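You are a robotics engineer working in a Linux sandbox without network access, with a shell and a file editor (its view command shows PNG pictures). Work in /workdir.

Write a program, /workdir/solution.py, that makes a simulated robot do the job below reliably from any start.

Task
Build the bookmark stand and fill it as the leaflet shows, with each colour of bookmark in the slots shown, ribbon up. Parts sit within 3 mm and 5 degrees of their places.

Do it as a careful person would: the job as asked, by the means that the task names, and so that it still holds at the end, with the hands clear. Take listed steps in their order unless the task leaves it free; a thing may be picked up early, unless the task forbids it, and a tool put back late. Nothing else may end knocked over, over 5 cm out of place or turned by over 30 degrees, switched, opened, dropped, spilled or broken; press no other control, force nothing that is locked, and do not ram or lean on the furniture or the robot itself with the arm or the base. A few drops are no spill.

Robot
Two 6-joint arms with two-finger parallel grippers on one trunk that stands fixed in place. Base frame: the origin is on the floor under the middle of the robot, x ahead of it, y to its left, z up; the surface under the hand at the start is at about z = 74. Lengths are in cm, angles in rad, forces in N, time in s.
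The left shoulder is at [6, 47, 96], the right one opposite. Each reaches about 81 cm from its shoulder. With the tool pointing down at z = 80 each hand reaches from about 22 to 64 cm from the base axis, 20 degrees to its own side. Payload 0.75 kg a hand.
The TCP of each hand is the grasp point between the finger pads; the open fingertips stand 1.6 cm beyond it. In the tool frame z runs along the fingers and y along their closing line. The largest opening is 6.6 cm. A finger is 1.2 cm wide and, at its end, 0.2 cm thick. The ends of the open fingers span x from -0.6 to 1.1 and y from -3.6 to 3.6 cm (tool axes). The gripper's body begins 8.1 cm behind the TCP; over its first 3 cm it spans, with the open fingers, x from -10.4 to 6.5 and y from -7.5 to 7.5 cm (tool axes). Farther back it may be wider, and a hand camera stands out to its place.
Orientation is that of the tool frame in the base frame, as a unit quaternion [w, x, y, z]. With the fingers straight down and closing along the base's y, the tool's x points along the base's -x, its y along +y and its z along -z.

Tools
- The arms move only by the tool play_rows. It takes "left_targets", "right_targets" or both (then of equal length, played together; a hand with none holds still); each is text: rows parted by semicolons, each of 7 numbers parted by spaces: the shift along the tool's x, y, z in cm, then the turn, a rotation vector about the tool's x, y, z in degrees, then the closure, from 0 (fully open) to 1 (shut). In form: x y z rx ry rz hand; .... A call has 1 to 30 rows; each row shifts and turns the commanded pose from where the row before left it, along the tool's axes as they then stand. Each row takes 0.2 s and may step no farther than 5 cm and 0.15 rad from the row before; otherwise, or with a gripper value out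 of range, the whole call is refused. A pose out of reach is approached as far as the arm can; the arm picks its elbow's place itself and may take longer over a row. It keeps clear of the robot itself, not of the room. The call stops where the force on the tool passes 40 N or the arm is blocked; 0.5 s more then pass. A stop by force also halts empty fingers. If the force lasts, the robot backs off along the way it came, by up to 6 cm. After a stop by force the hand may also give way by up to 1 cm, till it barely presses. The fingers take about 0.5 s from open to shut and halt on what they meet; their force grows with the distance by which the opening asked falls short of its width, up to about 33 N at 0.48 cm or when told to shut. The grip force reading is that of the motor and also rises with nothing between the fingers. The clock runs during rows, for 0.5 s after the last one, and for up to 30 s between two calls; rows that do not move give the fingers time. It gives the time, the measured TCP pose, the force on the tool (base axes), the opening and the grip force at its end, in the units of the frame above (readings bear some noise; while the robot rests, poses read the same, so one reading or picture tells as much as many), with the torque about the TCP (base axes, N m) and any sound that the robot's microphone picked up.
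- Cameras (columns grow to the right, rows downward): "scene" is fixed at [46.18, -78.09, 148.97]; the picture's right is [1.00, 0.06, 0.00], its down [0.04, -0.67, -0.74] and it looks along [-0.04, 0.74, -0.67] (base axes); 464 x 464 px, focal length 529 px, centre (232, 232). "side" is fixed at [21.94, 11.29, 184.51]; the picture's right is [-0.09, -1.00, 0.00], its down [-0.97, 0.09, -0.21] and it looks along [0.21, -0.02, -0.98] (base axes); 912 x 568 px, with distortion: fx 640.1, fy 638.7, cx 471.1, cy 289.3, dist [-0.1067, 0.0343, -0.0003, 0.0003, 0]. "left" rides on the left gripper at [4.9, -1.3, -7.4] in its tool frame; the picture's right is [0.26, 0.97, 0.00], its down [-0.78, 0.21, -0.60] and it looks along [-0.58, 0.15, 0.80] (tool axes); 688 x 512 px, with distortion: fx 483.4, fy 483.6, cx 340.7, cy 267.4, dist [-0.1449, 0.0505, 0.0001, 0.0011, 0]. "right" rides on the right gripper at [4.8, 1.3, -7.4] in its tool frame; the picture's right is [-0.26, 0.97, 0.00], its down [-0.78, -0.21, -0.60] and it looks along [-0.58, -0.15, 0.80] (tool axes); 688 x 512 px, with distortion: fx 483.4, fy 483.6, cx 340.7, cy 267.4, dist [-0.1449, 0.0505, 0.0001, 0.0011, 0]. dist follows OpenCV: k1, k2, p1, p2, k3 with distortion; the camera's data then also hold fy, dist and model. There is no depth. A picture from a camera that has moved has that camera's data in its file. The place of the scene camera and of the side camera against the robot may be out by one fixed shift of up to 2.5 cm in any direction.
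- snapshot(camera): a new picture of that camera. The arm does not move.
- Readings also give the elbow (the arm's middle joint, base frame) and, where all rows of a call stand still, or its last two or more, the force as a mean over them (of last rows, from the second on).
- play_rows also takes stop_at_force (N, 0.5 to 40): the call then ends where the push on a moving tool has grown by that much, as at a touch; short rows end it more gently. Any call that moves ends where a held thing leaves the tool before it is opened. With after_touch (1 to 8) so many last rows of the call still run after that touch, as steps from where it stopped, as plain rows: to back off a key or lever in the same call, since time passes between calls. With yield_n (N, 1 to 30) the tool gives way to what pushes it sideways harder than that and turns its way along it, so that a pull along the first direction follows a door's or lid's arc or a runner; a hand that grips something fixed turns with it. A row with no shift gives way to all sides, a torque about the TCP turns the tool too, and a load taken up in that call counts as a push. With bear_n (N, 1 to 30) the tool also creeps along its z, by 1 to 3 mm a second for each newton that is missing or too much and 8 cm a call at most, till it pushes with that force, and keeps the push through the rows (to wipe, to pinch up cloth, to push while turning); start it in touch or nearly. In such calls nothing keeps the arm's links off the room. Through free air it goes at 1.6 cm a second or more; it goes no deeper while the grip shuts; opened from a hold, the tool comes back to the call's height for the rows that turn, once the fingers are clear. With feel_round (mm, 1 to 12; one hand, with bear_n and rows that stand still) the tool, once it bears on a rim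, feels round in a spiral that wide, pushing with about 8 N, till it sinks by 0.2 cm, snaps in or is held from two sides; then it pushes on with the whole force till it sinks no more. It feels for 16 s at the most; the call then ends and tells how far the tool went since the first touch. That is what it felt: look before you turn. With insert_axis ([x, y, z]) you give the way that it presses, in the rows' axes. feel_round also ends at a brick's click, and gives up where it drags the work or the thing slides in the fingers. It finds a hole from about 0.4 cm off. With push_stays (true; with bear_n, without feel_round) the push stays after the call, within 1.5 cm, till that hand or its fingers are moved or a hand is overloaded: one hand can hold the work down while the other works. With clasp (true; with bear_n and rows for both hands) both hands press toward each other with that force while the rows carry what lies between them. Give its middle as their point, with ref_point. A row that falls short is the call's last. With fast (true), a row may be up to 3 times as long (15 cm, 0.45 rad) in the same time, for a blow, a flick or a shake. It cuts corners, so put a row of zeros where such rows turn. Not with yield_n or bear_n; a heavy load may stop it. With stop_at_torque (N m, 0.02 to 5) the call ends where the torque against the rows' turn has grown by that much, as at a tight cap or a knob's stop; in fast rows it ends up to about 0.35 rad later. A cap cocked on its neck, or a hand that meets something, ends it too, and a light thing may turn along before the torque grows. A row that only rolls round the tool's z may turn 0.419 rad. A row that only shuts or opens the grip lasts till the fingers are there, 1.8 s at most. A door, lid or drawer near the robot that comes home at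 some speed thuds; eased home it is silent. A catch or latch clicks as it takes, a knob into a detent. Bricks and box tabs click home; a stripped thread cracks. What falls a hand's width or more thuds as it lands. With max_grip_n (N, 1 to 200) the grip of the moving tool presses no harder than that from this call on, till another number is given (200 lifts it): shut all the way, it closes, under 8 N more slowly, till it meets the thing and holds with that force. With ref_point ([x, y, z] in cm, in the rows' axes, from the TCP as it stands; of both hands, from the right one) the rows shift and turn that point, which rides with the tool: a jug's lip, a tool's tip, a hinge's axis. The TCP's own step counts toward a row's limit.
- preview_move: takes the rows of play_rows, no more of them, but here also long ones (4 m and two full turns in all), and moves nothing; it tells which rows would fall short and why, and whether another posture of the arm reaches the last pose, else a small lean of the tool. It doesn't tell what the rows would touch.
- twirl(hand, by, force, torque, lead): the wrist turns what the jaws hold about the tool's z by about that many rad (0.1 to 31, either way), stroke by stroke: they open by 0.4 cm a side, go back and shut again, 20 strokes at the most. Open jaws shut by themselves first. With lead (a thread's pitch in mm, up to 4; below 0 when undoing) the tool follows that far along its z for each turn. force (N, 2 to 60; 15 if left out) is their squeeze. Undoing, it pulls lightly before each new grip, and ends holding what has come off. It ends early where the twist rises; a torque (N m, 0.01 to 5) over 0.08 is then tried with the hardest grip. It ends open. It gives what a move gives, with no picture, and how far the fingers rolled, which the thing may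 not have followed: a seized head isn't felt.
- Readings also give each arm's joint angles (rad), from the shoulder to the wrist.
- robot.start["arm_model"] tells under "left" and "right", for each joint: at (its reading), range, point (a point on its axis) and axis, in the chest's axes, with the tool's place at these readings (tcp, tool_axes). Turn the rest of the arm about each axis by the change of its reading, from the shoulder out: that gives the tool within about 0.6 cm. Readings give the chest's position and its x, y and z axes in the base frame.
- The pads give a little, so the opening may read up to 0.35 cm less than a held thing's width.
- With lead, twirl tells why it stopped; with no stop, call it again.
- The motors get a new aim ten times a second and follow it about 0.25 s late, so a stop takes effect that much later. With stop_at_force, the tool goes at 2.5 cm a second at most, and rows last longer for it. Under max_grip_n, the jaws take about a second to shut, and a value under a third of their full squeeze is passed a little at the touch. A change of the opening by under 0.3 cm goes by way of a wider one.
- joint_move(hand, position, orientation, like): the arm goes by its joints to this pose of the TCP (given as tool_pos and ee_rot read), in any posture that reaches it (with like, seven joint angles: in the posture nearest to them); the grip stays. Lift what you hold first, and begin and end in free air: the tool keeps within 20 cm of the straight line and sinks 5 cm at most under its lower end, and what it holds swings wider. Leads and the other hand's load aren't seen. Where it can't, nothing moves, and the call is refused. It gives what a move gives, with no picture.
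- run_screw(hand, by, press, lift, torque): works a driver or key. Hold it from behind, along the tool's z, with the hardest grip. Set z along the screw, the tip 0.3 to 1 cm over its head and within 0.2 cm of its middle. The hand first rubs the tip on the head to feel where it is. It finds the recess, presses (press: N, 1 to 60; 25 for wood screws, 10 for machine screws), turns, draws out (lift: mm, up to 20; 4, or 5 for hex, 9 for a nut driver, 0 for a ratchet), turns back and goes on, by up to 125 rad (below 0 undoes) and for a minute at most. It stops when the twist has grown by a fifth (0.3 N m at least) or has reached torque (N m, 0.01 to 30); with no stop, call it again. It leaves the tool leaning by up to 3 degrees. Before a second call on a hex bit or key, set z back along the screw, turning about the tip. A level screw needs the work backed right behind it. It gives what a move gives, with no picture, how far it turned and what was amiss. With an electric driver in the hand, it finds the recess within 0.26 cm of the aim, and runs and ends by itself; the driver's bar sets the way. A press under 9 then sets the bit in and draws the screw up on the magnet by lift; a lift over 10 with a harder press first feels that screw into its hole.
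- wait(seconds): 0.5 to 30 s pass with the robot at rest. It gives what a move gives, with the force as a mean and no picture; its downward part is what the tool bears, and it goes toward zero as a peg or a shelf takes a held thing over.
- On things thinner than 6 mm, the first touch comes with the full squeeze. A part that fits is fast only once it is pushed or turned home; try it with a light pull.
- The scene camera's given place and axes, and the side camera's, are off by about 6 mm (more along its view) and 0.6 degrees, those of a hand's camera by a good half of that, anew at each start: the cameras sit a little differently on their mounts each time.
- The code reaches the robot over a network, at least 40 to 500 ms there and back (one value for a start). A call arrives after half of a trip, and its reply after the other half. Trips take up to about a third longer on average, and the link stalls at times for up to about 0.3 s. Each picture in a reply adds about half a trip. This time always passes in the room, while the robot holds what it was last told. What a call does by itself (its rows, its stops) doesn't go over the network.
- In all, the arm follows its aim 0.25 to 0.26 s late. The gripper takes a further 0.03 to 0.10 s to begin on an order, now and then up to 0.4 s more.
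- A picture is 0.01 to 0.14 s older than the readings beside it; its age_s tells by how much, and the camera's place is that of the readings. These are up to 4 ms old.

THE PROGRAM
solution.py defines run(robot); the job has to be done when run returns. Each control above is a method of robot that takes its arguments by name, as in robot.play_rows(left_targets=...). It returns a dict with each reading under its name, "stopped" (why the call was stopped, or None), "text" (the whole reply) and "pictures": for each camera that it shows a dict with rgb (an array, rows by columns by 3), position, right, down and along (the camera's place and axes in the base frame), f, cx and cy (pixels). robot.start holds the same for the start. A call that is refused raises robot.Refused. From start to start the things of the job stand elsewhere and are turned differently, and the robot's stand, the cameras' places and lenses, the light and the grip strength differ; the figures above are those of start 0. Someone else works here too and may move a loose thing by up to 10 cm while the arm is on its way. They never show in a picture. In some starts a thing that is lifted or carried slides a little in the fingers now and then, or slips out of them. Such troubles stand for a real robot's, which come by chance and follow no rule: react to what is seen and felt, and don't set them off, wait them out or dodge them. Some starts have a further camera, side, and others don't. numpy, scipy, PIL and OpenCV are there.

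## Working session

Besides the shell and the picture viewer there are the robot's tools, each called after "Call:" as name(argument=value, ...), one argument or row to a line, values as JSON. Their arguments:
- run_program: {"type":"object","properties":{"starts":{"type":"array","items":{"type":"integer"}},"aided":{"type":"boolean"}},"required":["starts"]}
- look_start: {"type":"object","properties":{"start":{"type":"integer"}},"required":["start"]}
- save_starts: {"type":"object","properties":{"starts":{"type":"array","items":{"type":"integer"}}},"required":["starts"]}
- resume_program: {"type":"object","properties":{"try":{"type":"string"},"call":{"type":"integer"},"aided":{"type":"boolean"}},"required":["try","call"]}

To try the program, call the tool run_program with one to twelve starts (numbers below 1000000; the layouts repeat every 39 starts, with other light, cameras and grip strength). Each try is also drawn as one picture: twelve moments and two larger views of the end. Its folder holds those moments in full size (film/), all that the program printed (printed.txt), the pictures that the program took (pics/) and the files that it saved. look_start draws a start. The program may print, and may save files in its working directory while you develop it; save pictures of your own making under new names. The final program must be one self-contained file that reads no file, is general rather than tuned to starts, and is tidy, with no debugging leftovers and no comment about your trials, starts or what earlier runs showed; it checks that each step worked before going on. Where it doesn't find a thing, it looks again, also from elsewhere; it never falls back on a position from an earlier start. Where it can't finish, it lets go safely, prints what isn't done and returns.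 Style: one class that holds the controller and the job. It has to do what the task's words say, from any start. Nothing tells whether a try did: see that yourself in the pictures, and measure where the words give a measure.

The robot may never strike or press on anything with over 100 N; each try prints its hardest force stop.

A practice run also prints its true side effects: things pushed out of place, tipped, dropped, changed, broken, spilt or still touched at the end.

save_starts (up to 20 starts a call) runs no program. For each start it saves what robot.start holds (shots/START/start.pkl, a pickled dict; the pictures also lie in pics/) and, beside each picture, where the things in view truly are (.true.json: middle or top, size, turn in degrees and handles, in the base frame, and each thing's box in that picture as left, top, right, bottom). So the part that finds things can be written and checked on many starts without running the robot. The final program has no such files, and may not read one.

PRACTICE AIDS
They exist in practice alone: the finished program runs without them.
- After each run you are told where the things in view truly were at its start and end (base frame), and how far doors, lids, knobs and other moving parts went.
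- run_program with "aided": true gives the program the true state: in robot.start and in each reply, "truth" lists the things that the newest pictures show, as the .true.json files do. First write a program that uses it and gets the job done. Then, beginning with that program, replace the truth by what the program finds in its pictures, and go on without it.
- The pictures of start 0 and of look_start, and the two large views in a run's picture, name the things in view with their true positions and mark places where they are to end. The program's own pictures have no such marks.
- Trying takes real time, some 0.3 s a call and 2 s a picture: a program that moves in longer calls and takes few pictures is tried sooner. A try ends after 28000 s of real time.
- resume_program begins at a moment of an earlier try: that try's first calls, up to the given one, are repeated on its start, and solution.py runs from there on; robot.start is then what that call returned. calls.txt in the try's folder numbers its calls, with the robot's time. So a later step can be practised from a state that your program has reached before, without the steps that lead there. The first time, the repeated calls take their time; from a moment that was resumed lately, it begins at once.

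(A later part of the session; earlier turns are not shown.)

Call:
run_program(
  starts=[90,91,92,93,94,95,96,97,98,99,100,101],
  aided=false,
)

```text
start 90: the program ran to its end; ended at 894 s after 524 calls; force stops 0; side effects: none; picture: runs/036_start90/film.png
truly, at the start (base frame, cm): bookmark stand base middle [44.7, 1.5, 74.7], turned 94.0 degrees; stepped side middle [58.9, 39.7, 80.1], turned -90.0 degrees; stepped side middle [58.9, 25.3, 80.1], turned -90.0 degrees; slotted rail middle [36.5, 34.6, 75.8], turned 52.0 degrees; slotted rail middle [30.3, 7.2, 75.1], turned -87.0 degrees; pink sign middle [50.3, 32.5, 76.8], turned -90.0 degrees; blue back board middle [54.5, 32.5, 77.6], turned -90.0 degrees; green bookmark middle [53.2, -29.9, 82.7], turned -90.0 degrees; pink bookmark middle [44.2, -35.7, 82.7], turned -90.0 degrees; yellow bookmark middle [43.9, -18.3, 82.7], turned -90.0 degrees; blue bookmark middle [52.9, -24.1, 82.7], turned -90.0 degrees; yellow bookmark middle [53.2, -35.7, 82.7], turned -90.0 degrees; blue bookmark middle [44.2, -29.9, 82.7], turned -90.0 degrees; green bookmark middle [44.2, -24.1, 82.7], turned -90.0 degrees; pink bookmark middle [53.2, -18.3, 82.7], turned -90.0 degrees; bookmark holder middle [48.5, -27.0, 75.6], turned -90.0 degrees
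truly, at the end (base frame, cm): bookmark stand base middle [29.4, 3.9, 74.7], turned 92.0 degrees; stepped side middle [29.8, -7.3, 77.7], turned 2.0 degrees; stepped side middle [29.1, 15.1, 77.7], turned 2.0 degrees; slotted rail middle [32.8, 4.0, 80.5], turned 92.0 degrees; slotted rail middle [27.2, 3.8, 77.3], turned 92.0 degrees; pink sign middle [24.0, 3.8, 77.6], turned -88.0 degrees; blue back board middle [34.8, 4.1, 81.4], turned -88.0 degrees; green bookmark middle [32.7, 1.5, 87.8], turned -88.0 degrees; pink bookmark middle [27.3, 6.4, 84.6], turned -88.0 degrees; yellow bookmark middle [27.3, 1.3, 84.6], turned -88.0 degrees; blue bookmark middle [32.5, 6.6, 87.8], turned -88.0 degrees; yellow bookmark middle [32.8, 11.7, 87.8], turned -88.0 degrees; blue bookmark middle [27.3, -3.8, 84.6], turned -88.0 degrees; green bookmark middle [27.2, 11.5, 84.6], turned -88.0 degrees; pink bookmark middle [33.0, -3.7, 87.8], turned -88.0 degrees; bookmark holder middle [48.5, -27.0, 75.6], turned -90.0 degrees
Trouble: the rail 2 has moved.
The stand is built and filled.

start 91: the program ran to its end; ended at 173 s after 80 calls; force stops 0; side effects: none; picture: runs/036_start91/film.png
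truly, at the start (base frame, cm): bookmark stand base middle [46.0, 9.8, 74.7], turned -105.0 degrees; stepped side middle [63.9, 49.7, 80.1], turned -90.0 degrees; stepped side middle [63.9, 35.3, 80.1], turned -90.0 degrees; slotted rail middle [34.8, 43.0, 75.1], turned 63.0 degrees; slotted rail middle [50.7, 42.5, 75.9], turned -90.0 degrees; pink sign middle [55.3, 42.5, 76.8], turned -90.0 degrees; blue back board middle [59.5, 42.5, 77.6], turned -90.0 degrees; green bookmark middle [59.1, -22.6, 82.7], turned -84.0 degrees; pink bookmark middle [50.8, -29.4, 82.7], turned -84.0 degrees; yellow bookmark middle [48.6, -12.1, 82.7], turned -84.0 degrees; blue bookmark middle [58.2, -16.9, 82.7], turned -84.0 degrees; yellow bookmark middle [59.8, -28.4, 82.7], turned -84.0 degrees; blue bookmark middle [50.2, -23.6, 82.7], turned -84.0 degrees; green bookmark middle [49.5, -17.9, 82.7], turned -84.0 degrees; pink bookmark middle [57.8, -11.1, 82.7], turned -84.0 degrees; wood parts board middle [54.5, 42.5, 75.9], turned -90.0 degrees
truly, at the end (base frame, cm): bookmark stand base middle [28.9, 3.8, 74.7], turned -90.0 degrees; stepped side middle [46.0, 10.5, 77.3], turned -179.0 degrees; stepped side middle [63.9, 35.3, 80.1], turned -90.0 degrees; slotted rail middle [34.8, 43.0, 75.1], turned 63.0 degrees; slotted rail middle [50.7, 42.5, 75.9], turned -90.0 degrees; pink sign middle [55.3, 42.5, 76.8], turned -90.0 degrees; blue back board middle [59.5, 42.5, 77.6], turned -90.0 degrees; green bookmark middle [59.1, -22.6, 82.7], turned -84.0 degrees; pink bookmark middle [50.8, -29.4, 82.7], turned -84.0 degrees; yellow bookmark middle [48.6, -12.1, 82.7], turned -84.0 degrees; blue bookmark middle [58.2, -16.9, 82.7], turned -84.0 degrees; yellow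 bookmark middle [59.8, -28.4, 82.7], turned -84.0 degrees; blue bookmark middle [50.2, -23.6, 82.7], turned -84.0 degrees; green bookmark middle [49.5, -17.9, 82.7], turned -84.0 degrees; pink bookmark middle [57.8, -11.1, 82.7], turned -84.0 degrees; wood parts board middle [54.5, 42.5, 75.9], turned -90.0 degrees
Trouble: the side 1 and its place cannot be seen.
Trouble: the side 1 and its place cannot be seen.
Trouble: the side 1 and its place cannot be seen.
Trouble: the side 1 and its place cannot be seen.
Trouble: the side 1 and its place cannot be seen.
Trouble: the side 1 and its place cannot be seen.
Not in place: right side, left side, back board, back rail, front rail, sign, green bookmark of the front row, pink bookmark of the front row, yellow bookmark of the front row, blue bookmark of the front row, yellow bookmark of the back row, blue bookmark of the back row, green bookmark of the back row, pink bookmark of the back row.

start 92: the program ran to its end; ended at 876 s after 542 calls; force stops 0; side effects: none; picture: runs/036_start92/film.png
truly, at the start (base frame, cm): bookmark stand base middle [43.1, 5.7, 74.7], turned -22.0 degrees; stepped side middle [58.9, 44.7, 80.1], turned -90.0 degrees; stepped side middle [58.9, 30.3, 80.1], turned -90.0 degrees; slotted rail middle [37.0, 45.5, 75.7], turned -106.0 degrees; slotted rail middle [45.7, 37.5, 75.9], turned -90.0 degrees; pink sign middle [50.3, 37.5, 76.8], turned -90.0 degrees; blue back board middle [54.5, 37.5, 77.6], turned -90.0 degrees; green bookmark middle [54.5, -26.3, 82.7], turned -79.0 degrees; pink bookmark middle [46.7, -33.6, 82.7], turned -79.0 degrees; yellow bookmark middle [43.2, -16.6, 82.7], turned -79.0 degrees; blue bookmark middle [53.1, -20.6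, 82.7], turned -79.0 degrees; yellow bookmark middle [55.6, -32.0, 82.7], turned -79.0 degrees; blue bookmark middle [45.6, -27.9, 82.7], turned -79.0 degrees; green bookmark middle [44.6, -22.2, 82.7], turned -79.0 degrees; pink bookmark middle [52.4, -14.9, 82.7], turned -79.0 degrees; wood parts board middle [49.5, 37.5, 75.9], turned -90.0 degrees
truly, at the end (base frame, cm): bookmark stand base middle [29.3, 4.1, 74.7], turned -88.0 degrees; stepped side middle [29.9, -7.1, 77.7], turned 3.0 degrees; stepped side middle [28.9, 15.3, 77.7], turned 3.0 degrees; slotted rail middle [32.8, 4.3, 80.5], turned -87.0 degrees; slotted rail middle [27.2, 4.0, 77.3], turned 92.0 degrees; pink sign middle [24.0, 3.8, 77.6], turned -87.0 degrees; blue back board middle [34.7, 4.4, 81.4], turned -88.0 degrees; green bookmark middle [32.6, 1.7, 87.8], turned -87.0 degrees; pink bookmark middle [27.3, 6.5, 84.6], turned -88.0 degrees; yellow bookmark middle [27.1, 1.6, 84.6], turned -88.0 degrees; blue bookmark middle [32.7, 6.9, 87.8], turned -87.0 degrees; yellow bookmark middle [32.6, 11.9, 87.8], turned -87.0 degrees; blue bookmark middle [27.7, -3.7, 84.6], turned -88.0 degrees; green bookmark middle [26.6, 11.7, 84.6], turned -88.0 degrees; pink bookmark middle [33.0, -3.3, 87.8], turned -87.0 degrees; wood parts board middle [49.5, 37.5, 75.9], turned -90.0 degrees
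The stand is built and filled.

start 93: the program ran to its end; ended at 947 s after 516 calls; force stops 0; side effects: none; picture: runs/036_start93/film.png
truly, at the start (base frame, cm): bookmark stand base middle [44.1, 5.9, 74.7], turned 137.0 degrees; stepped side middle [63.8, 44.3, 80.1], turned -89.0 degrees; stepped side middle [64.1, 29.9, 80.1], turned -89.0 degrees; slotted rail middle [39.2, 40.3, 75.6], turned 126.0 degrees; slotted rail middle [50.7, 36.8, 75.9], turned -89.0 degrees; pink sign middle [55.3, 36.9, 76.8], turned -89.0 degrees; blue back board middle [59.5, 37.0, 77.6], turned -89.0 degrees; green bookmark middle [58.2, -24.9, 82.7], turned -90.0 degrees; pink bookmark middle [49.2, -30.7, 82.7], turned -90.0 degrees; yellow bookmark middle [48.8, -13.3, 82.7], turned -90.0 degrees; blue bookmark middle [57.8, -19.1, 82.7], turned -90.0 degrees; yellow bookmark middle [58.2, -30.7, 82.7], turned -90.0 degrees; blue bookmark middle [49.2, -24.9, 82.7], turned -90.0 degrees; green bookmark middle [49.2, -19.1, 82.7], turned -90.0 degrees; pink bookmark middle [58.2, -13.3, 82.7], turned -90.0 degrees; wood parts board middle [54.5, 36.9, 75.9], turned -89.0 degrees
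truly, at the end (base frame, cm): bookmark stand base middle [29.9, 4.2, 74.7], turned 92.0 degrees; stepped side middle [30.3, -7.0, 77.7], turned 2.0 degrees; stepped side middle [29.5, 15.4, 77.7], turned 2.0 degrees; slotted rail middle [33.3, 4.3, 80.5], turned 92.0 degrees; slotted rail middle [27.7, 4.1, 77.3], turned 92.0 degrees; pink sign middle [24.5, 4.0, 77.6], turned -88.0 degrees; blue back board middle [35.3, 4.4, 81.4], turned -88.0 degrees; green bookmark middle [33.5, 1.8, 87.8], turned -88.0 degrees; pink bookmark middle [27.6, 6.7, 84.6], turned -89.0 degrees; yellow bookmark middle [27.5, 1.6, 84.6], turned -88.0 degrees; blue bookmark middle [33.0, 6.8, 87.8], turned -88.0 degrees; yellow bookmark middle [32.9, 12.0, 87.8], turned -88.0 degrees; blue bookmark middle [27.7, -3.5, 84.6], turned -88.0 degrees; green bookmark middle [27.4, 11.8, 84.6], turned -89.0 degrees; pink bookmark middle [33.8, -3.3, 87.8], turned -88.0 degrees; wood parts board middle [54.4, 36.9, 75.9], turned -89.0 degrees
The stand is built and filled.

start 94: the program ran to its end; ended at 887 s after 521 calls; force stops 0; side effects: none; picture: runs/036_start94/film.png
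truly, at the start (base frame, cm): bookmark stand base middle [41.0, 2.7, 74.7], turned 129.0 degrees; stepped side middle [58.9, 39.7, 80.1], turned -90.0 degrees; stepped side middle [58.9, 25.3, 80.1], turned -90.0 degrees; slotted rail middle [31.3, 31.5, 75.1], turned 103.0 degrees; slotted rail middle [39.8, 30.7, 75.9], turned -87.0 degrees; pink sign middle [50.3, 32.5, 76.8], turned -90.0 degrees; blue back board middle [54.5, 32.5, 77.6], turned -90.0 degrees; green bookmark middle [53.2, -29.9, 82.7], turned -90.0 degrees; pink bookmark middle [44.2, -35.7, 82.7], turned -90.0 degrees; yellow bookmark middle [43.9, -18.3, 82.7], turned -90.0 degrees; blue bookmark middle [52.9, -24.1, 82.7], turned -90.0 degrees; yellow bookmark middle [53.2, -35.7, 82.7], turned -90.0 degrees; blue bookmark middle [44.2, -29.9, 82.7], turned -90.0 degrees; green bookmark middle [44.2, -24.1, 82.7], turned -90.0 degrees; pink bookmark middle [53.2, -18.3, 82.7], turned -90.0 degrees
truly, at the end (base frame, cm): bookmark stand base middle [29.7, 4.1, 74.7], turned 92.0 degrees; stepped side middle [30.1, -7.1, 77.7], turned 2.0 degrees; stepped side middle [29.4, 15.3, 77.7], turned 2.0 degrees; slotted rail middle [27.6, 4.0, 77.3], turned 92.0 degrees; slotted rail middle [33.2, 4.3, 80.5], turned 92.0 degrees; pink sign middle [24.4, 3.9, 77.6], turned -88.0 degrees; blue back board middle [35.1, 4.3, 81.4], turned -88.0 degrees; green bookmark middle [33.3, 1.8, 87.8], turned 92.0 degrees; pink bookmark middle [27.7, 6.5, 84.6], turned 92.0 degrees; yellow bookmark middle [27.5, 1.5, 84.6], turned 92.0 degrees; blue bookmark middle [32.9, 6.9, 87.8], turned 92.0 degrees; yellow bookmark middle [32.9, 11.9, 87.8], turned 92.0 degrees; blue bookmark middle [27.6, -3.7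, 84.6], turned 92.0 degrees; green bookmark middle [27.6, 11.6, 84.6], turned 92.0 degrees; pink bookmark middle [33.6, -3.3, 87.8], turned 92.0 degrees; bookmark holder middle [48.5, -27.0, 75.6], turned -90.0 degrees
The stand is built and filled.

start 95: the program ran to its end; ended at 556 s after 333 calls; force stops 0; side effects: none; picture: runs/036_start95/film.png
truly, at the start (base frame, cm): bookmark stand base middle [44.2, -4.1, 74.7], turned -173.0 degrees; stepped side middle [58.9, 39.7, 80.1], turned -90.0 degrees; stepped side middle [58.9, 25.3, 80.1], turned -90.0 degrees; slotted rail middle [38.6, 19.8, 75.9], turned 76.0 degrees; slotted rail middle [45.7, 32.5, 75.9], turned -90.0 degrees; pink sign middle [50.3, 32.5, 76.8], turned -90.0 degrees; blue back board middle [54.5, 32.5, 77.6], turned -90.0 degrees; green bookmark middle [54.2, -31.5, 82.7], turned -83.0 degrees; pink bookmark middle [46.0, -38.4, 82.7], turned -83.0 degrees; yellow bookmark middle [43.5, -21.2, 82.7], turned -83.0 degrees; blue bookmark middle [53.2, -25.8, 82.7], turned -83.0 degrees; yellow bookmark middle [55.0, -37.2, 82.7], turned -83.0 degrees; blue bookmark middle [45.3, -32.6, 82.7], turned -83.0 degrees; green bookmark middle [44.5, -26.9, 82.7], turned -83.0 degrees; pink bookmark middle [52.7, -20.0, 82.7], turned -83.0 degrees; wood parts board middle [49.5, 32.5, 75.9], turned -90.0 degrees
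truly, at the end (base frame, cm): bookmark stand base middle [28.9, 3.9, 74.7], turned -92.0 degrees; stepped side middle [28.5, -7.2, 77.7], turned -2.0 degrees; stepped side middle [29.3, 15.2, 77.7], turned -2.0 degrees; slotted rail middle [32.7, 8.3, 79.6], turned 90.0 degrees; slotted rail middle [45.6, 32.5, 75.9], turned -90.0 degrees; pink sign middle [50.2, 32.5, 76.8], turned -90.0 degrees; blue back board middle [34.3, 3.8, 81.4], turned -92.0 degrees; green bookmark middle [54.2, -31.5, 82.7], turned -83.0 degrees; pink bookmark middle [46.0, -38.4, 82.7], turned -83.0 degrees; yellow bookmark middle [43.5, -21.2, 82.7], turned -83.0 degrees; blue bookmark middle [53.2, -25.8, 82.7], turned -83.0 degrees; yellow bookmark middle [55.0, -37.2, 82.7], turned -83.0 degrees; blue bookmark middle [45.3, -32.6, 82.7], turned -83.0 degrees; green bookmark middle [44.5, -26.9, 82.7], turned -83.0 degrees; pink bookmark middle [52.7, -20.0, 82.7], turned -83.0 degrees; bookmark holder middle [49.2, -29.2, 75.6], turned -83.0 degrees
Trouble: the back rail does not sit in its place.
Trouble: the fingers missed the rail 2.
Trouble: the fingers missed the rail 2.
Trouble: the fingers missed the rail 2.
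Trouble: the fingers missed the rail 2.
Trouble: the fingers missed the rail 2.
Not in place: back rail, front rail, sign, green bookmark of the front row, pink bookmark of the front row, yellow bookmark of the front row, blue bookmark of the front row, yellow bookmark of the back row, blue bookmark of the back row, green bookmark of the back row, pink bookmark of the back row.

start 96: the program ran to its end; ended at 997 s after 541 calls; force stops 0; side effects: none; picture: runs/036_start96/film.png
truly, at the start (base frame, cm): bookmark stand base middle [41.6, 10.8, 74.7], turned -19.0 degrees; stepped side middle [58.9, 49.7, 80.1], turned -90.0 degrees; stepped side middle [58.9, 35.3, 80.1], turned -90.0 degrees; slotted rail middle [40.3, 42.5, 75.9], turned -90.0 degrees; slotted rail middle [45.7, 42.5, 75.9], turned -90.0 degrees; pink sign middle [50.3, 42.5, 76.8], turned -90.0 degrees; blue back board middle [54.5, 42.5, 77.6], turned -90.0 degrees; green bookmark middle [53.3, -20.4, 82.7], turned -86.0 degrees; pink bookmark middle [44.7, -26.7, 82.7], turned -86.0 degrees; yellow bookmark middle [43.3, -9.4, 82.7], turned -86.0 degrees; blue bookmark middle [52.7, -14.6, 82.7], turned -86.0 degrees; yellow bookmark middle [53.7, -26.1, 82.7], turned -86.0 degrees; blue bookmark middle [44.4, -20.9, 82.7], turned -86.0 degrees; green bookmark middle [44.0, -15.2, 82.7], turned -86.0 degrees; pink bookmark middle [52.6, -8.8, 82.7], turned -86.0 degrees; wood parts board middle [49.5, 42.5, 75.9], turned -90.0 degrees
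truly, at the end (base frame, cm): bookmark stand base middle [29.0, 4.2, 74.7], turned -88.0 degrees; stepped side middle [29.4, -7.0, 77.7], turned 2.0 degrees; stepped side middle [28.6, 15.4, 77.7], turned 2.0 degrees; slotted rail middle [32.4, 4.3, 80.5], turned 92.0 degrees; slotted rail middle [26.8, 4.2, 77.3], turned -88.0 degrees; pink sign middle [23.6, 4.0, 77.6], turned -88.0 degrees; blue back board middle [34.4, 4.4, 81.4], turned -88.0 degrees; green bookmark middle [32.7, 1.9, 87.8], turned 93.0 degrees; pink bookmark middle [26.8, 6.8, 84.6], turned 91.0 degrees; yellow bookmark middle [27.1, 1.6, 84.6], turned 92.0 degrees; blue bookmark middle [32.3, 6.9, 87.8], turned -87.0 degrees; yellow bookmark middle [32.0, 12.0, 87.8], turned 92.0 degrees; blue bookmark middle [27.3, -3.4, 84.6], turned 92.0 degrees; green bookmark middle [26.4, 11.8, 84.6], turned 92.0 degrees; pink bookmark middle [32.8, -3.3, 87.8], turned -87.0 degrees; wood parts board middle [49.4, 42.5, 75.9], turned -90.0 degrees
The stand is built and filled.

start 97: the program ran to its end; ended at 1053 s after 586 calls; force stops 0; side effects: none; picture: runs/036_start97/film.png
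truly, at the start (base frame, cm): bookmark stand base middle [42.9, 4.8, 74.7], turned 26.0 degrees; stepped side middle [58.9, 44.7, 80.1], turned -90.0 degrees; stepped side middle [58.9, 30.3, 80.1], turned -90.0 degrees; slotted rail middle [28.7, 39.2, 75.1], turned 91.0 degrees; slotted rail middle [45.7, 37.5, 75.9], turned -90.0 degrees; pink sign middle [50.3, 37.5, 76.8], turned -90.0 degrees; blue back board middle [54.5, 37.5, 77.6], turned -90.0 degrees; green bookmark middle [53.2, -24.9, 82.7], turned -90.0 degrees; pink bookmark middle [44.2, -30.7, 82.7], turned -90.0 degrees; yellow bookmark middle [43.8, -13.3, 82.7], turned -90.0 degrees; blue bookmark middle [52.8, -19.1, 82.7], turned -90.0 degrees; yellow bookmark middle [53.2, -30.7, 82.7], turned -90.0 degrees; blue bookmark middle [44.2, -24.9, 82.7], turned -90.0 degrees; green bookmark middle [44.2, -19.1, 82.7], turned -90.0 degrees; pink bookmark middle [53.2, -13.3, 82.7], turned -90.0 degrees; wood parts board middle [49.5, 37.5, 75.9], turned -90.0 degrees
truly, at the end (base frame, cm): bookmark stand base middle [29.9, 3.8, 74.7], turned 87.0 degrees; stepped side middle [29.4, -7.4, 77.7], turned -3.0 degrees; stepped side middle [30.5, 15.0, 77.7], turned -3.0 degrees; slotted rail middle [27.8, 3.9, 77.3], turned 87.0 degrees; slotted rail middle [33.4, 3.6, 80.5], turned 87.0 degrees; pink sign middle [24.6, 4.0, 77.6], turned -93.0 degrees; blue back board middle [35.3, 3.5, 81.4], turned -93.0 degrees; green bookmark middle [33.4, 1.1, 87.8], turned 87.0 degrees; pink bookmark middle [27.7, 6.4, 84.6], turned 87.0 degrees; yellow bookmark middle [27.9, 1.4, 84.6], turned -93.0 degrees; blue bookmark middle [33.4, 6.3, 87.8], turned 87.0 degrees; yellow bookmark middle [33.8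, 11.3, 87.8], turned 88.0 degrees; blue bookmark middle [27.3, -3.6, 84.6], turned 87.0 degrees; green bookmark middle [28.4, 11.5, 84.6], turned 87.0 degrees; pink bookmark middle [33.2, -3.9, 87.8], turned 87.0 degrees; wood parts board middle [49.5, 37.5, 75.9], turned -90.0 degrees
The stand is built and filled.

start 98: the program ran to its end; ended at 671 s after 385 calls; force stops 0; side effects: none; picture: runs/036_start98/film.png
truly, at the start (base frame, cm): bookmark stand base middle [44.7, -4.9, 74.7], turned 177.0 degrees; stepped side middle [63.9, 34.7, 80.1], turned -90.0 degrees; stepped side middle [63.9, 20.3, 80.1], turned -90.0 degrees; slotted rail middle [39.6, 35.7, 75.6], turned 117.0 degrees; slotted rail middle [50.7, 27.5, 75.9], turned -90.0 degrees; pink sign middle [55.3, 27.5, 76.8], turned -90.0 degrees; blue back board middle [59.5, 27.5, 77.6], turned -90.0 degrees; green bookmark middle [57.6, -36.4, 82.7], turned -91.0 degrees; pink bookmark middle [48.5, -42.0, 82.7], turned -91.0 degrees; yellow bookmark middle [48.5, -24.6, 82.7], turned -91.0 degrees; blue bookmark middle [57.4, -30.6, 82.7], turned -91.0 degrees; yellow bookmark middle [57.5, -42.2, 82.7], turned -91.0 degrees; blue bookmark middle [48.6, -36.2, 82.7], turned -91.0 degrees; green bookmark middle [48.7, -30.4, 82.7], turned -91.0 degrees; pink bookmark middle [57.8, -24.8, 82.7], turned -91.0 degrees; wood parts board middle [54.5, 27.5, 75.9], turned -90.0 degrees
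truly, at the end (base frame, cm): bookmark stand base middle [29.3, 3.9, 74.7], turned 91.0 degrees; stepped side middle [29.5, -7.5, 77.7], turned 1.0 degrees; stepped side middle [29.1, 14.9, 77.7], turned 1.0 degrees; slotted rail middle [32.5, 26.9, 78.6], turned -94.0 degrees; slotted rail middle [50.8, 27.6, 75.9], turned -90.0 degrees; pink sign middle [55.5, 27.6, 76.8], turned -89.0 degrees; blue back board middle [34.7, 3.7, 81.4], turned -89.0 degrees; green bookmark middle [57.6, -36.4, 82.7], turned -91.0 degrees; pink bookmark middle [48.5, -42.0, 82.7], turned -91.0 degrees; yellow bookmark middle [48.5, -24.6, 82.7], turned -91.0 degrees; blue bookmark middle [57.4, -30.6, 82.7], turned -91.0 degrees; yellow bookmark middle [57.5, -42.2, 82.7], turned -91.0 degrees; blue bookmark middle [48.6, -36.2, 82.7], turned -91.0 degrees; green bookmark middle [48.7, -30.4, 82.7], turned -91.0 degrees; pink bookmark middle [57.8, -24.8, 82.7], turned -91.0 degrees; bookmark holder middle [53.0, -33.4, 75.6], turned -91.0 degrees
Trouble: the rail 1 has moved.
Trouble: the rail 1 and its place cannot be seen.
Trouble: the rail 1 and its place cannot be seen.
Trouble: the rail 1 does not go in.
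Trouble: the rail 1 and its place cannot be seen.
Trouble: the rail 1 and its place cannot be seen.
Not in place: back rail, front rail, sign, green bookmark of the front row, pink bookmark of the front row, yellow bookmark of the front row, blue bookmark of the front row, yellow bookmark of the back row, blue bookmark of the back row, green bookmark of the back row, pink bookmark of the back row.

start 99: the program ran to its end; ended at 956 s after 560 calls; force stops 0; side effects: none; picture: runs/036_start99/film.png
truly, at the start (base frame, cm): bookmark stand base middle [47.3, -2.8, 74.7], turned 66.0 degrees; stepped side middle [63.9, 34.7, 80.1], turned -90.0 degrees; stepped side middle [63.9, 20.3, 80.1], turned -90.0 degrees; slotted rail middle [46.0, 37.8, 75.9], turned 80.0 degrees; slotted rail middle [33.3, 26.4, 75.1], turned 101.0 degrees; pink sign middle [55.3, 27.5, 76.8], turned -90.0 degrees; blue back board middle [59.5, 27.5, 77.6], turned -90.0 degrees; green bookmark middle [58.2, -34.9, 82.7], turned -90.0 degrees; pink bookmark middle [49.2, -40.7, 82.7], turned -90.0 degrees; yellow bookmark middle [48.9, -23.3, 82.7], turned -90.0 degrees; blue bookmark middle [57.9, -29.1, 82.7], turned -90.0 degrees; yellow bookmark middle [58.2, -40.7, 82.7], turned -90.0 degrees; blue bookmark middle [49.2, -34.9, 82.7], turned -90.0 degrees; green bookmark middle [49.2, -29.1, 82.7], turned -90.0 degrees; pink bookmark middle [58.2, -23.3, 82.7], turned -90.0 degrees; wood parts board middle [54.5, 27.5, 75.9], turned -90.0 degrees
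truly, at the end (base frame, cm): bookmark stand base middle [29.8, 4.2, 74.7], turned 88.0 degrees; stepped side middle [29.3, -7.0, 77.7], turned -2.0 degrees; stepped side middle [30.2, 15.4, 77.7], turned -2.0 degrees; slotted rail middle [33.2, 4.1, 80.5], turned -92.0 degrees; slotted rail middle [27.6, 4.3, 77.3], turned -93.0 degrees; pink sign middle [24.4, 4.4, 77.6], turned -92.0 degrees; blue back board middle [35.1, 4.0, 81.4], turned -92.0 degrees; green bookmark middle [33.1, 1.6, 87.8], turned -92.0 degrees; pink bookmark middle [27.5, 6.9, 84.6], turned -93.0 degrees; yellow bookmark middle [27.3, 1.9, 84.6], turned -93.0 degrees; blue bookmark middle [33.3, 6.6, 87.8], turned -92.0 degrees; yellow bookmark middle [33.3, 11.7, 87.8], turned -92.0 degrees; blue bookmark middle [27.4, -3.4, 84.6], turned -93.0 degrees; green bookmark middle [28.1, 12.0, 84.6], turned -93.0 degrees; pink bookmark middle [32.9, -3.5, 87.8], turned -92.0 degrees; bookmark holder middle [53.5, -32.0, 75.6], turned -90.0 degrees
Trouble: the rail 2 has moved.
The stand is built and filled.

start 100: the program ran to its end; ended at 881 s after 508 calls; force stops 0; side effects: none; picture: runs/036_start100/film.png
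truly, at the start (base frame, cm): bookmark stand base middle [44.4, 2.2, 74.7], turned 118.0 degrees; stepped side middle [58.9, 39.7, 80.1], turned -90.0 degrees; stepped side middle [58.9, 25.3, 80.1], turned -90.0 degrees; slotted rail middle [39.4, 35.8, 75.9], turned 97.0 degrees; slotted rail middle [45.7, 32.5, 75.9], turned -90.0 degrees; pink sign middle [50.3, 32.5, 76.8], turned -90.0 degrees; blue back board middle [54.5, 32.5, 77.6], turned -90.0 degrees; green bookmark middle [54.2, -31.0, 82.7], turned -81.0 degrees; pink bookmark middle [46.2, -38.1, 82.7], turned -81.0 degrees; yellow bookmark middle [43.1, -21.0, 82.7], turned -81.0 degrees; blue bookmark middle [52.9, -25.3, 82.7], turned -81.0 degrees; yellow bookmark middle [55.1, -36.7, 82.7], turned -81.0 degrees; blue bookmark middle [45.3, -32.4, 82.7], turned -81.0 degrees; green bookmark middle [44.4, -26.7, 82.7], turned -81.0 degrees; pink bookmark middle [52.3, -19.5, 82.7], turned -81.0 degrees; wood parts board middle [49.5, 32.5, 75.9], turned -90.0 degrees
truly, at the end (base frame, cm): bookmark stand base middle [30.0, 4.0, 74.7], turned 92.0 degrees; stepped side middle [30.5, -7.1, 77.7], turned 2.0 degrees; stepped side middle [29.7, 15.2, 77.7], turned 2.0 degrees; slotted rail middle [33.5, 4.2, 80.5], turned -88.0 degrees; slotted rail middle [27.9, 3.9, 77.3], turned -88.0 degrees; pink sign middle [24.7, 3.8, 77.6], turned -88.0 degrees; blue back board middle [35.4, 4.2, 81.4], turned -88.0 degrees; green bookmark middle [33.3, 1.7, 87.8], turned 92.0 degrees; pink bookmark middle [28.0, 6.4, 84.6], turned 92.0 degrees; yellow bookmark middle [28.0, 1.5, 84.6], turned 92.0 degrees; blue bookmark middle [33.5, 6.8, 87.8], turned 92.0 degrees; yellow bookmark middle [33.0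, 11.8, 87.8], turned 92.0 degrees; blue bookmark middle [28.2, -3.8, 84.6], turned 91.0 degrees; green bookmark middle [27.7, 11.6, 84.6], turned 92.0 degrees; pink bookmark middle [34.0, -3.4, 87.8], turned 92.0 degrees; bookmark holder middle [49.1, -28.9, 75.6], turned -81.0 degrees
The stand is built and filled.

start 101: the program ran to its end; ended at 1148 s after 623 calls; force stops 0; side effects: none; picture: runs/036_start101/film.png
truly, at the start (base frame, cm): bookmark stand base middle [36.1, -1.9, 74.7], turned 1.0 degrees; stepped side middle [58.9, 39.7, 80.1], turned -90.0 degrees; stepped side middle [58.9, 25.3, 80.1], turned -90.0 degrees; slotted rail middle [36.4, 22.8, 75.1], turned -90.0 degrees; slotted rail middle [45.7, 32.5, 75.9], turned -90.0 degrees; pink sign middle [50.3, 32.5, 76.8], turned -90.0 degrees; blue back board middle [54.5, 32.5, 77.6], turned -90.0 degrees; green bookmark middle [53.2, -29.9, 82.7], turned -90.0 degrees; pink bookmark middle [44.2, -35.7, 82.7], turned -90.0 degrees; yellow bookmark middle [43.8, -18.3, 82.7], turned -90.0 degrees; blue bookmark middle [52.8, -24.1, 82.7], turned -90.0 degrees; yellow bookmark middle [53.2, -35.7, 82.7], turned -90.0 degrees; blue bookmark middle [44.2, -29.9, 82.7], turned -90.0 degrees; green bookmark middle [44.2, -24.1, 82.7], turned -90.0 degrees; pink bookmark middle [53.2, -18.3, 82.7], turned -90.0 degrees; wood parts board middle [49.5, 32.5, 75.9], turned -90.0 degrees
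truly, at the end (base frame, cm): bookmark stand base middle [29.2, 3.6, 74.7], turned -90.0 degrees; stepped side middle [29.2, -7.5, 77.7], turned 0.0 degrees; stepped side middle [29.2, 14.9, 77.7], turned 0.0 degrees; slotted rail middle [32.5, 3.7, 80.5], turned -90.0 degrees; slotted rail middle [27.0, 3.7, 77.3], turned -90.0 degrees; pink sign middle [23.8, 3.7, 77.6], turned -90.0 degrees; blue back board middle [34.6, 3.7, 81.4], turned -90.0 degrees; green bookmark middle [32.6, 1.1, 87.8], turned 90.0 degrees; pink bookmark middle [27.0, 6.3, 84.6], turned 89.0 degrees; yellow bookmark middle [27.1, 1.2, 84.6], turned 90.0 degrees; blue bookmark middle [32.4, 6.1, 87.8], turned 90.0 degrees; yellow bookmark middle [32.4, 11.3, 87.8], turned 90.0 degrees; blue bookmark middle [27.2, -4.0, 84.6], turned 90.0 degrees; green bookmark middle [27.2, 11.3, 84.6], turned 90.0 degrees; pink bookmark middle [32.3, -3.9, 87.8], turned 90.0 degrees; bookmark holder middle [48.5, -27.0, 75.6], turned -90.0 degrees
Trouble: the rail 2 has moved.
The stand is built and filled.
```

```bash
cd /workdir
ls runs/036_start91 runs/036_start91/pics | head -80; cut -c1-150 runs/036_start91/calls.txt | head -90
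```

```text
runs/036_start91:
calls.txt
film
film.png
pics
printed.txt
solution.py

runs/036_start91/pics:
000_left.json
000_left.png
000_right.json
000_right.png
000_scene.json
000_scene.png
000_side.json
000_side.png
001_left.json
001_left.png
002_right.json
002_right.png
005_left.json
005_left.png
009_right.json
009_right.png
011_right.json
011_right.png
014_left.json
014_left.png
017_left.json
017_left.png
019_left.json
019_left.png
034_left.json
034_left.png
037_left.json
037_left.png
053_right.json
053_right.png
056_right.json
056_right.png
059_right.json
059_right.png
066_right.json
066_right.png
070_right.json
070_right.png
075_right.json
075_right.png
078_right.json
078_right.png
085_right.json
085_right.png
087_right.json
087_right.png
1 0.4 s snapshot
2 1.0 s snapshot
3 3.5 s play_rows
4 4.4 s joint_move
5 4.6 s snapshot
6 12.3 s play_rows
7 13.2 s joint_move
8 13.4 s snapshot
9 17.3 s play_rows
10 17.5 s snapshot
11 21.1 s play_rows
12 21.4 s snapshot
13 26.2 s play_rows
14 26.4 s snapshot
15 29.3 s play_rows
16 29.5 s snapshot
17 31.1 s play_rows
18 32.5 s play_rows
19 33.6 s play_rows
20 34.9 s play_rows
21 36.2 s play_rows
22 42.3 s play_rows
23 43.5 s play_rows
24 44.8 s play_rows
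25 46.7 s play_rows
26 48.1 s play_rows
27 52.2 s play_rows
28 52.5 s snapshot
29 58.6 s play_rows
30 58.8 s snapshot
31 60.7 s play_rows
32 63.4 s play_rows
33 64.5 s play_rows
34 65.7 s play_rows
35 67.0 s play_rows
36 69.2 s play_rows
37 70.5 s play_rows
38 73.7 s play_rows
39 80.5 s play_rows
40 81.6 s play_rows
41 86.6 s play_rows
42 86.8 s snapshot
43 92.2 s play_rows
44 92.4 s snapshot
45 98.2 s play_rows
46 98.4 s snapshot
47 100.5 s play_rows
48 107.6 s play_rows
49 110.1 s play_rows
50 113.3 s play_rows
51 113.5 s snapshot
52 115.1 s play_rows
53 116.3 s play_rows
54 118.5 s play_rows
55 118.7 s snapshot
56 121.0 s play_rows
57 122.2 s play_rows
58 124.3 s play_rows
59 124.5 s snapshot
60 127.7 s play_rows
61 127.9 s snapshot
62 129.9 s play_rows
63 131.1 s play_rows
64 132.5 s play_rows
65 133.7 s play_rows
66 138.1 s play_rows
67 138.3 s snapshot
68 141.1 s play_rows
69 141.3 s snapshot
70 149.1 s play_rows
71 150.6 s play_rows
72 153.6 s play_rows
73 156.3 s play_rows
74 157.6 s play_rows
75 160.0 s play_rows
76 161.3 s play_rows
77 162.6 s play_rows
78 169.3 s play_rows
79 171.7 s play_rows
80 172.8 s play_rows
```

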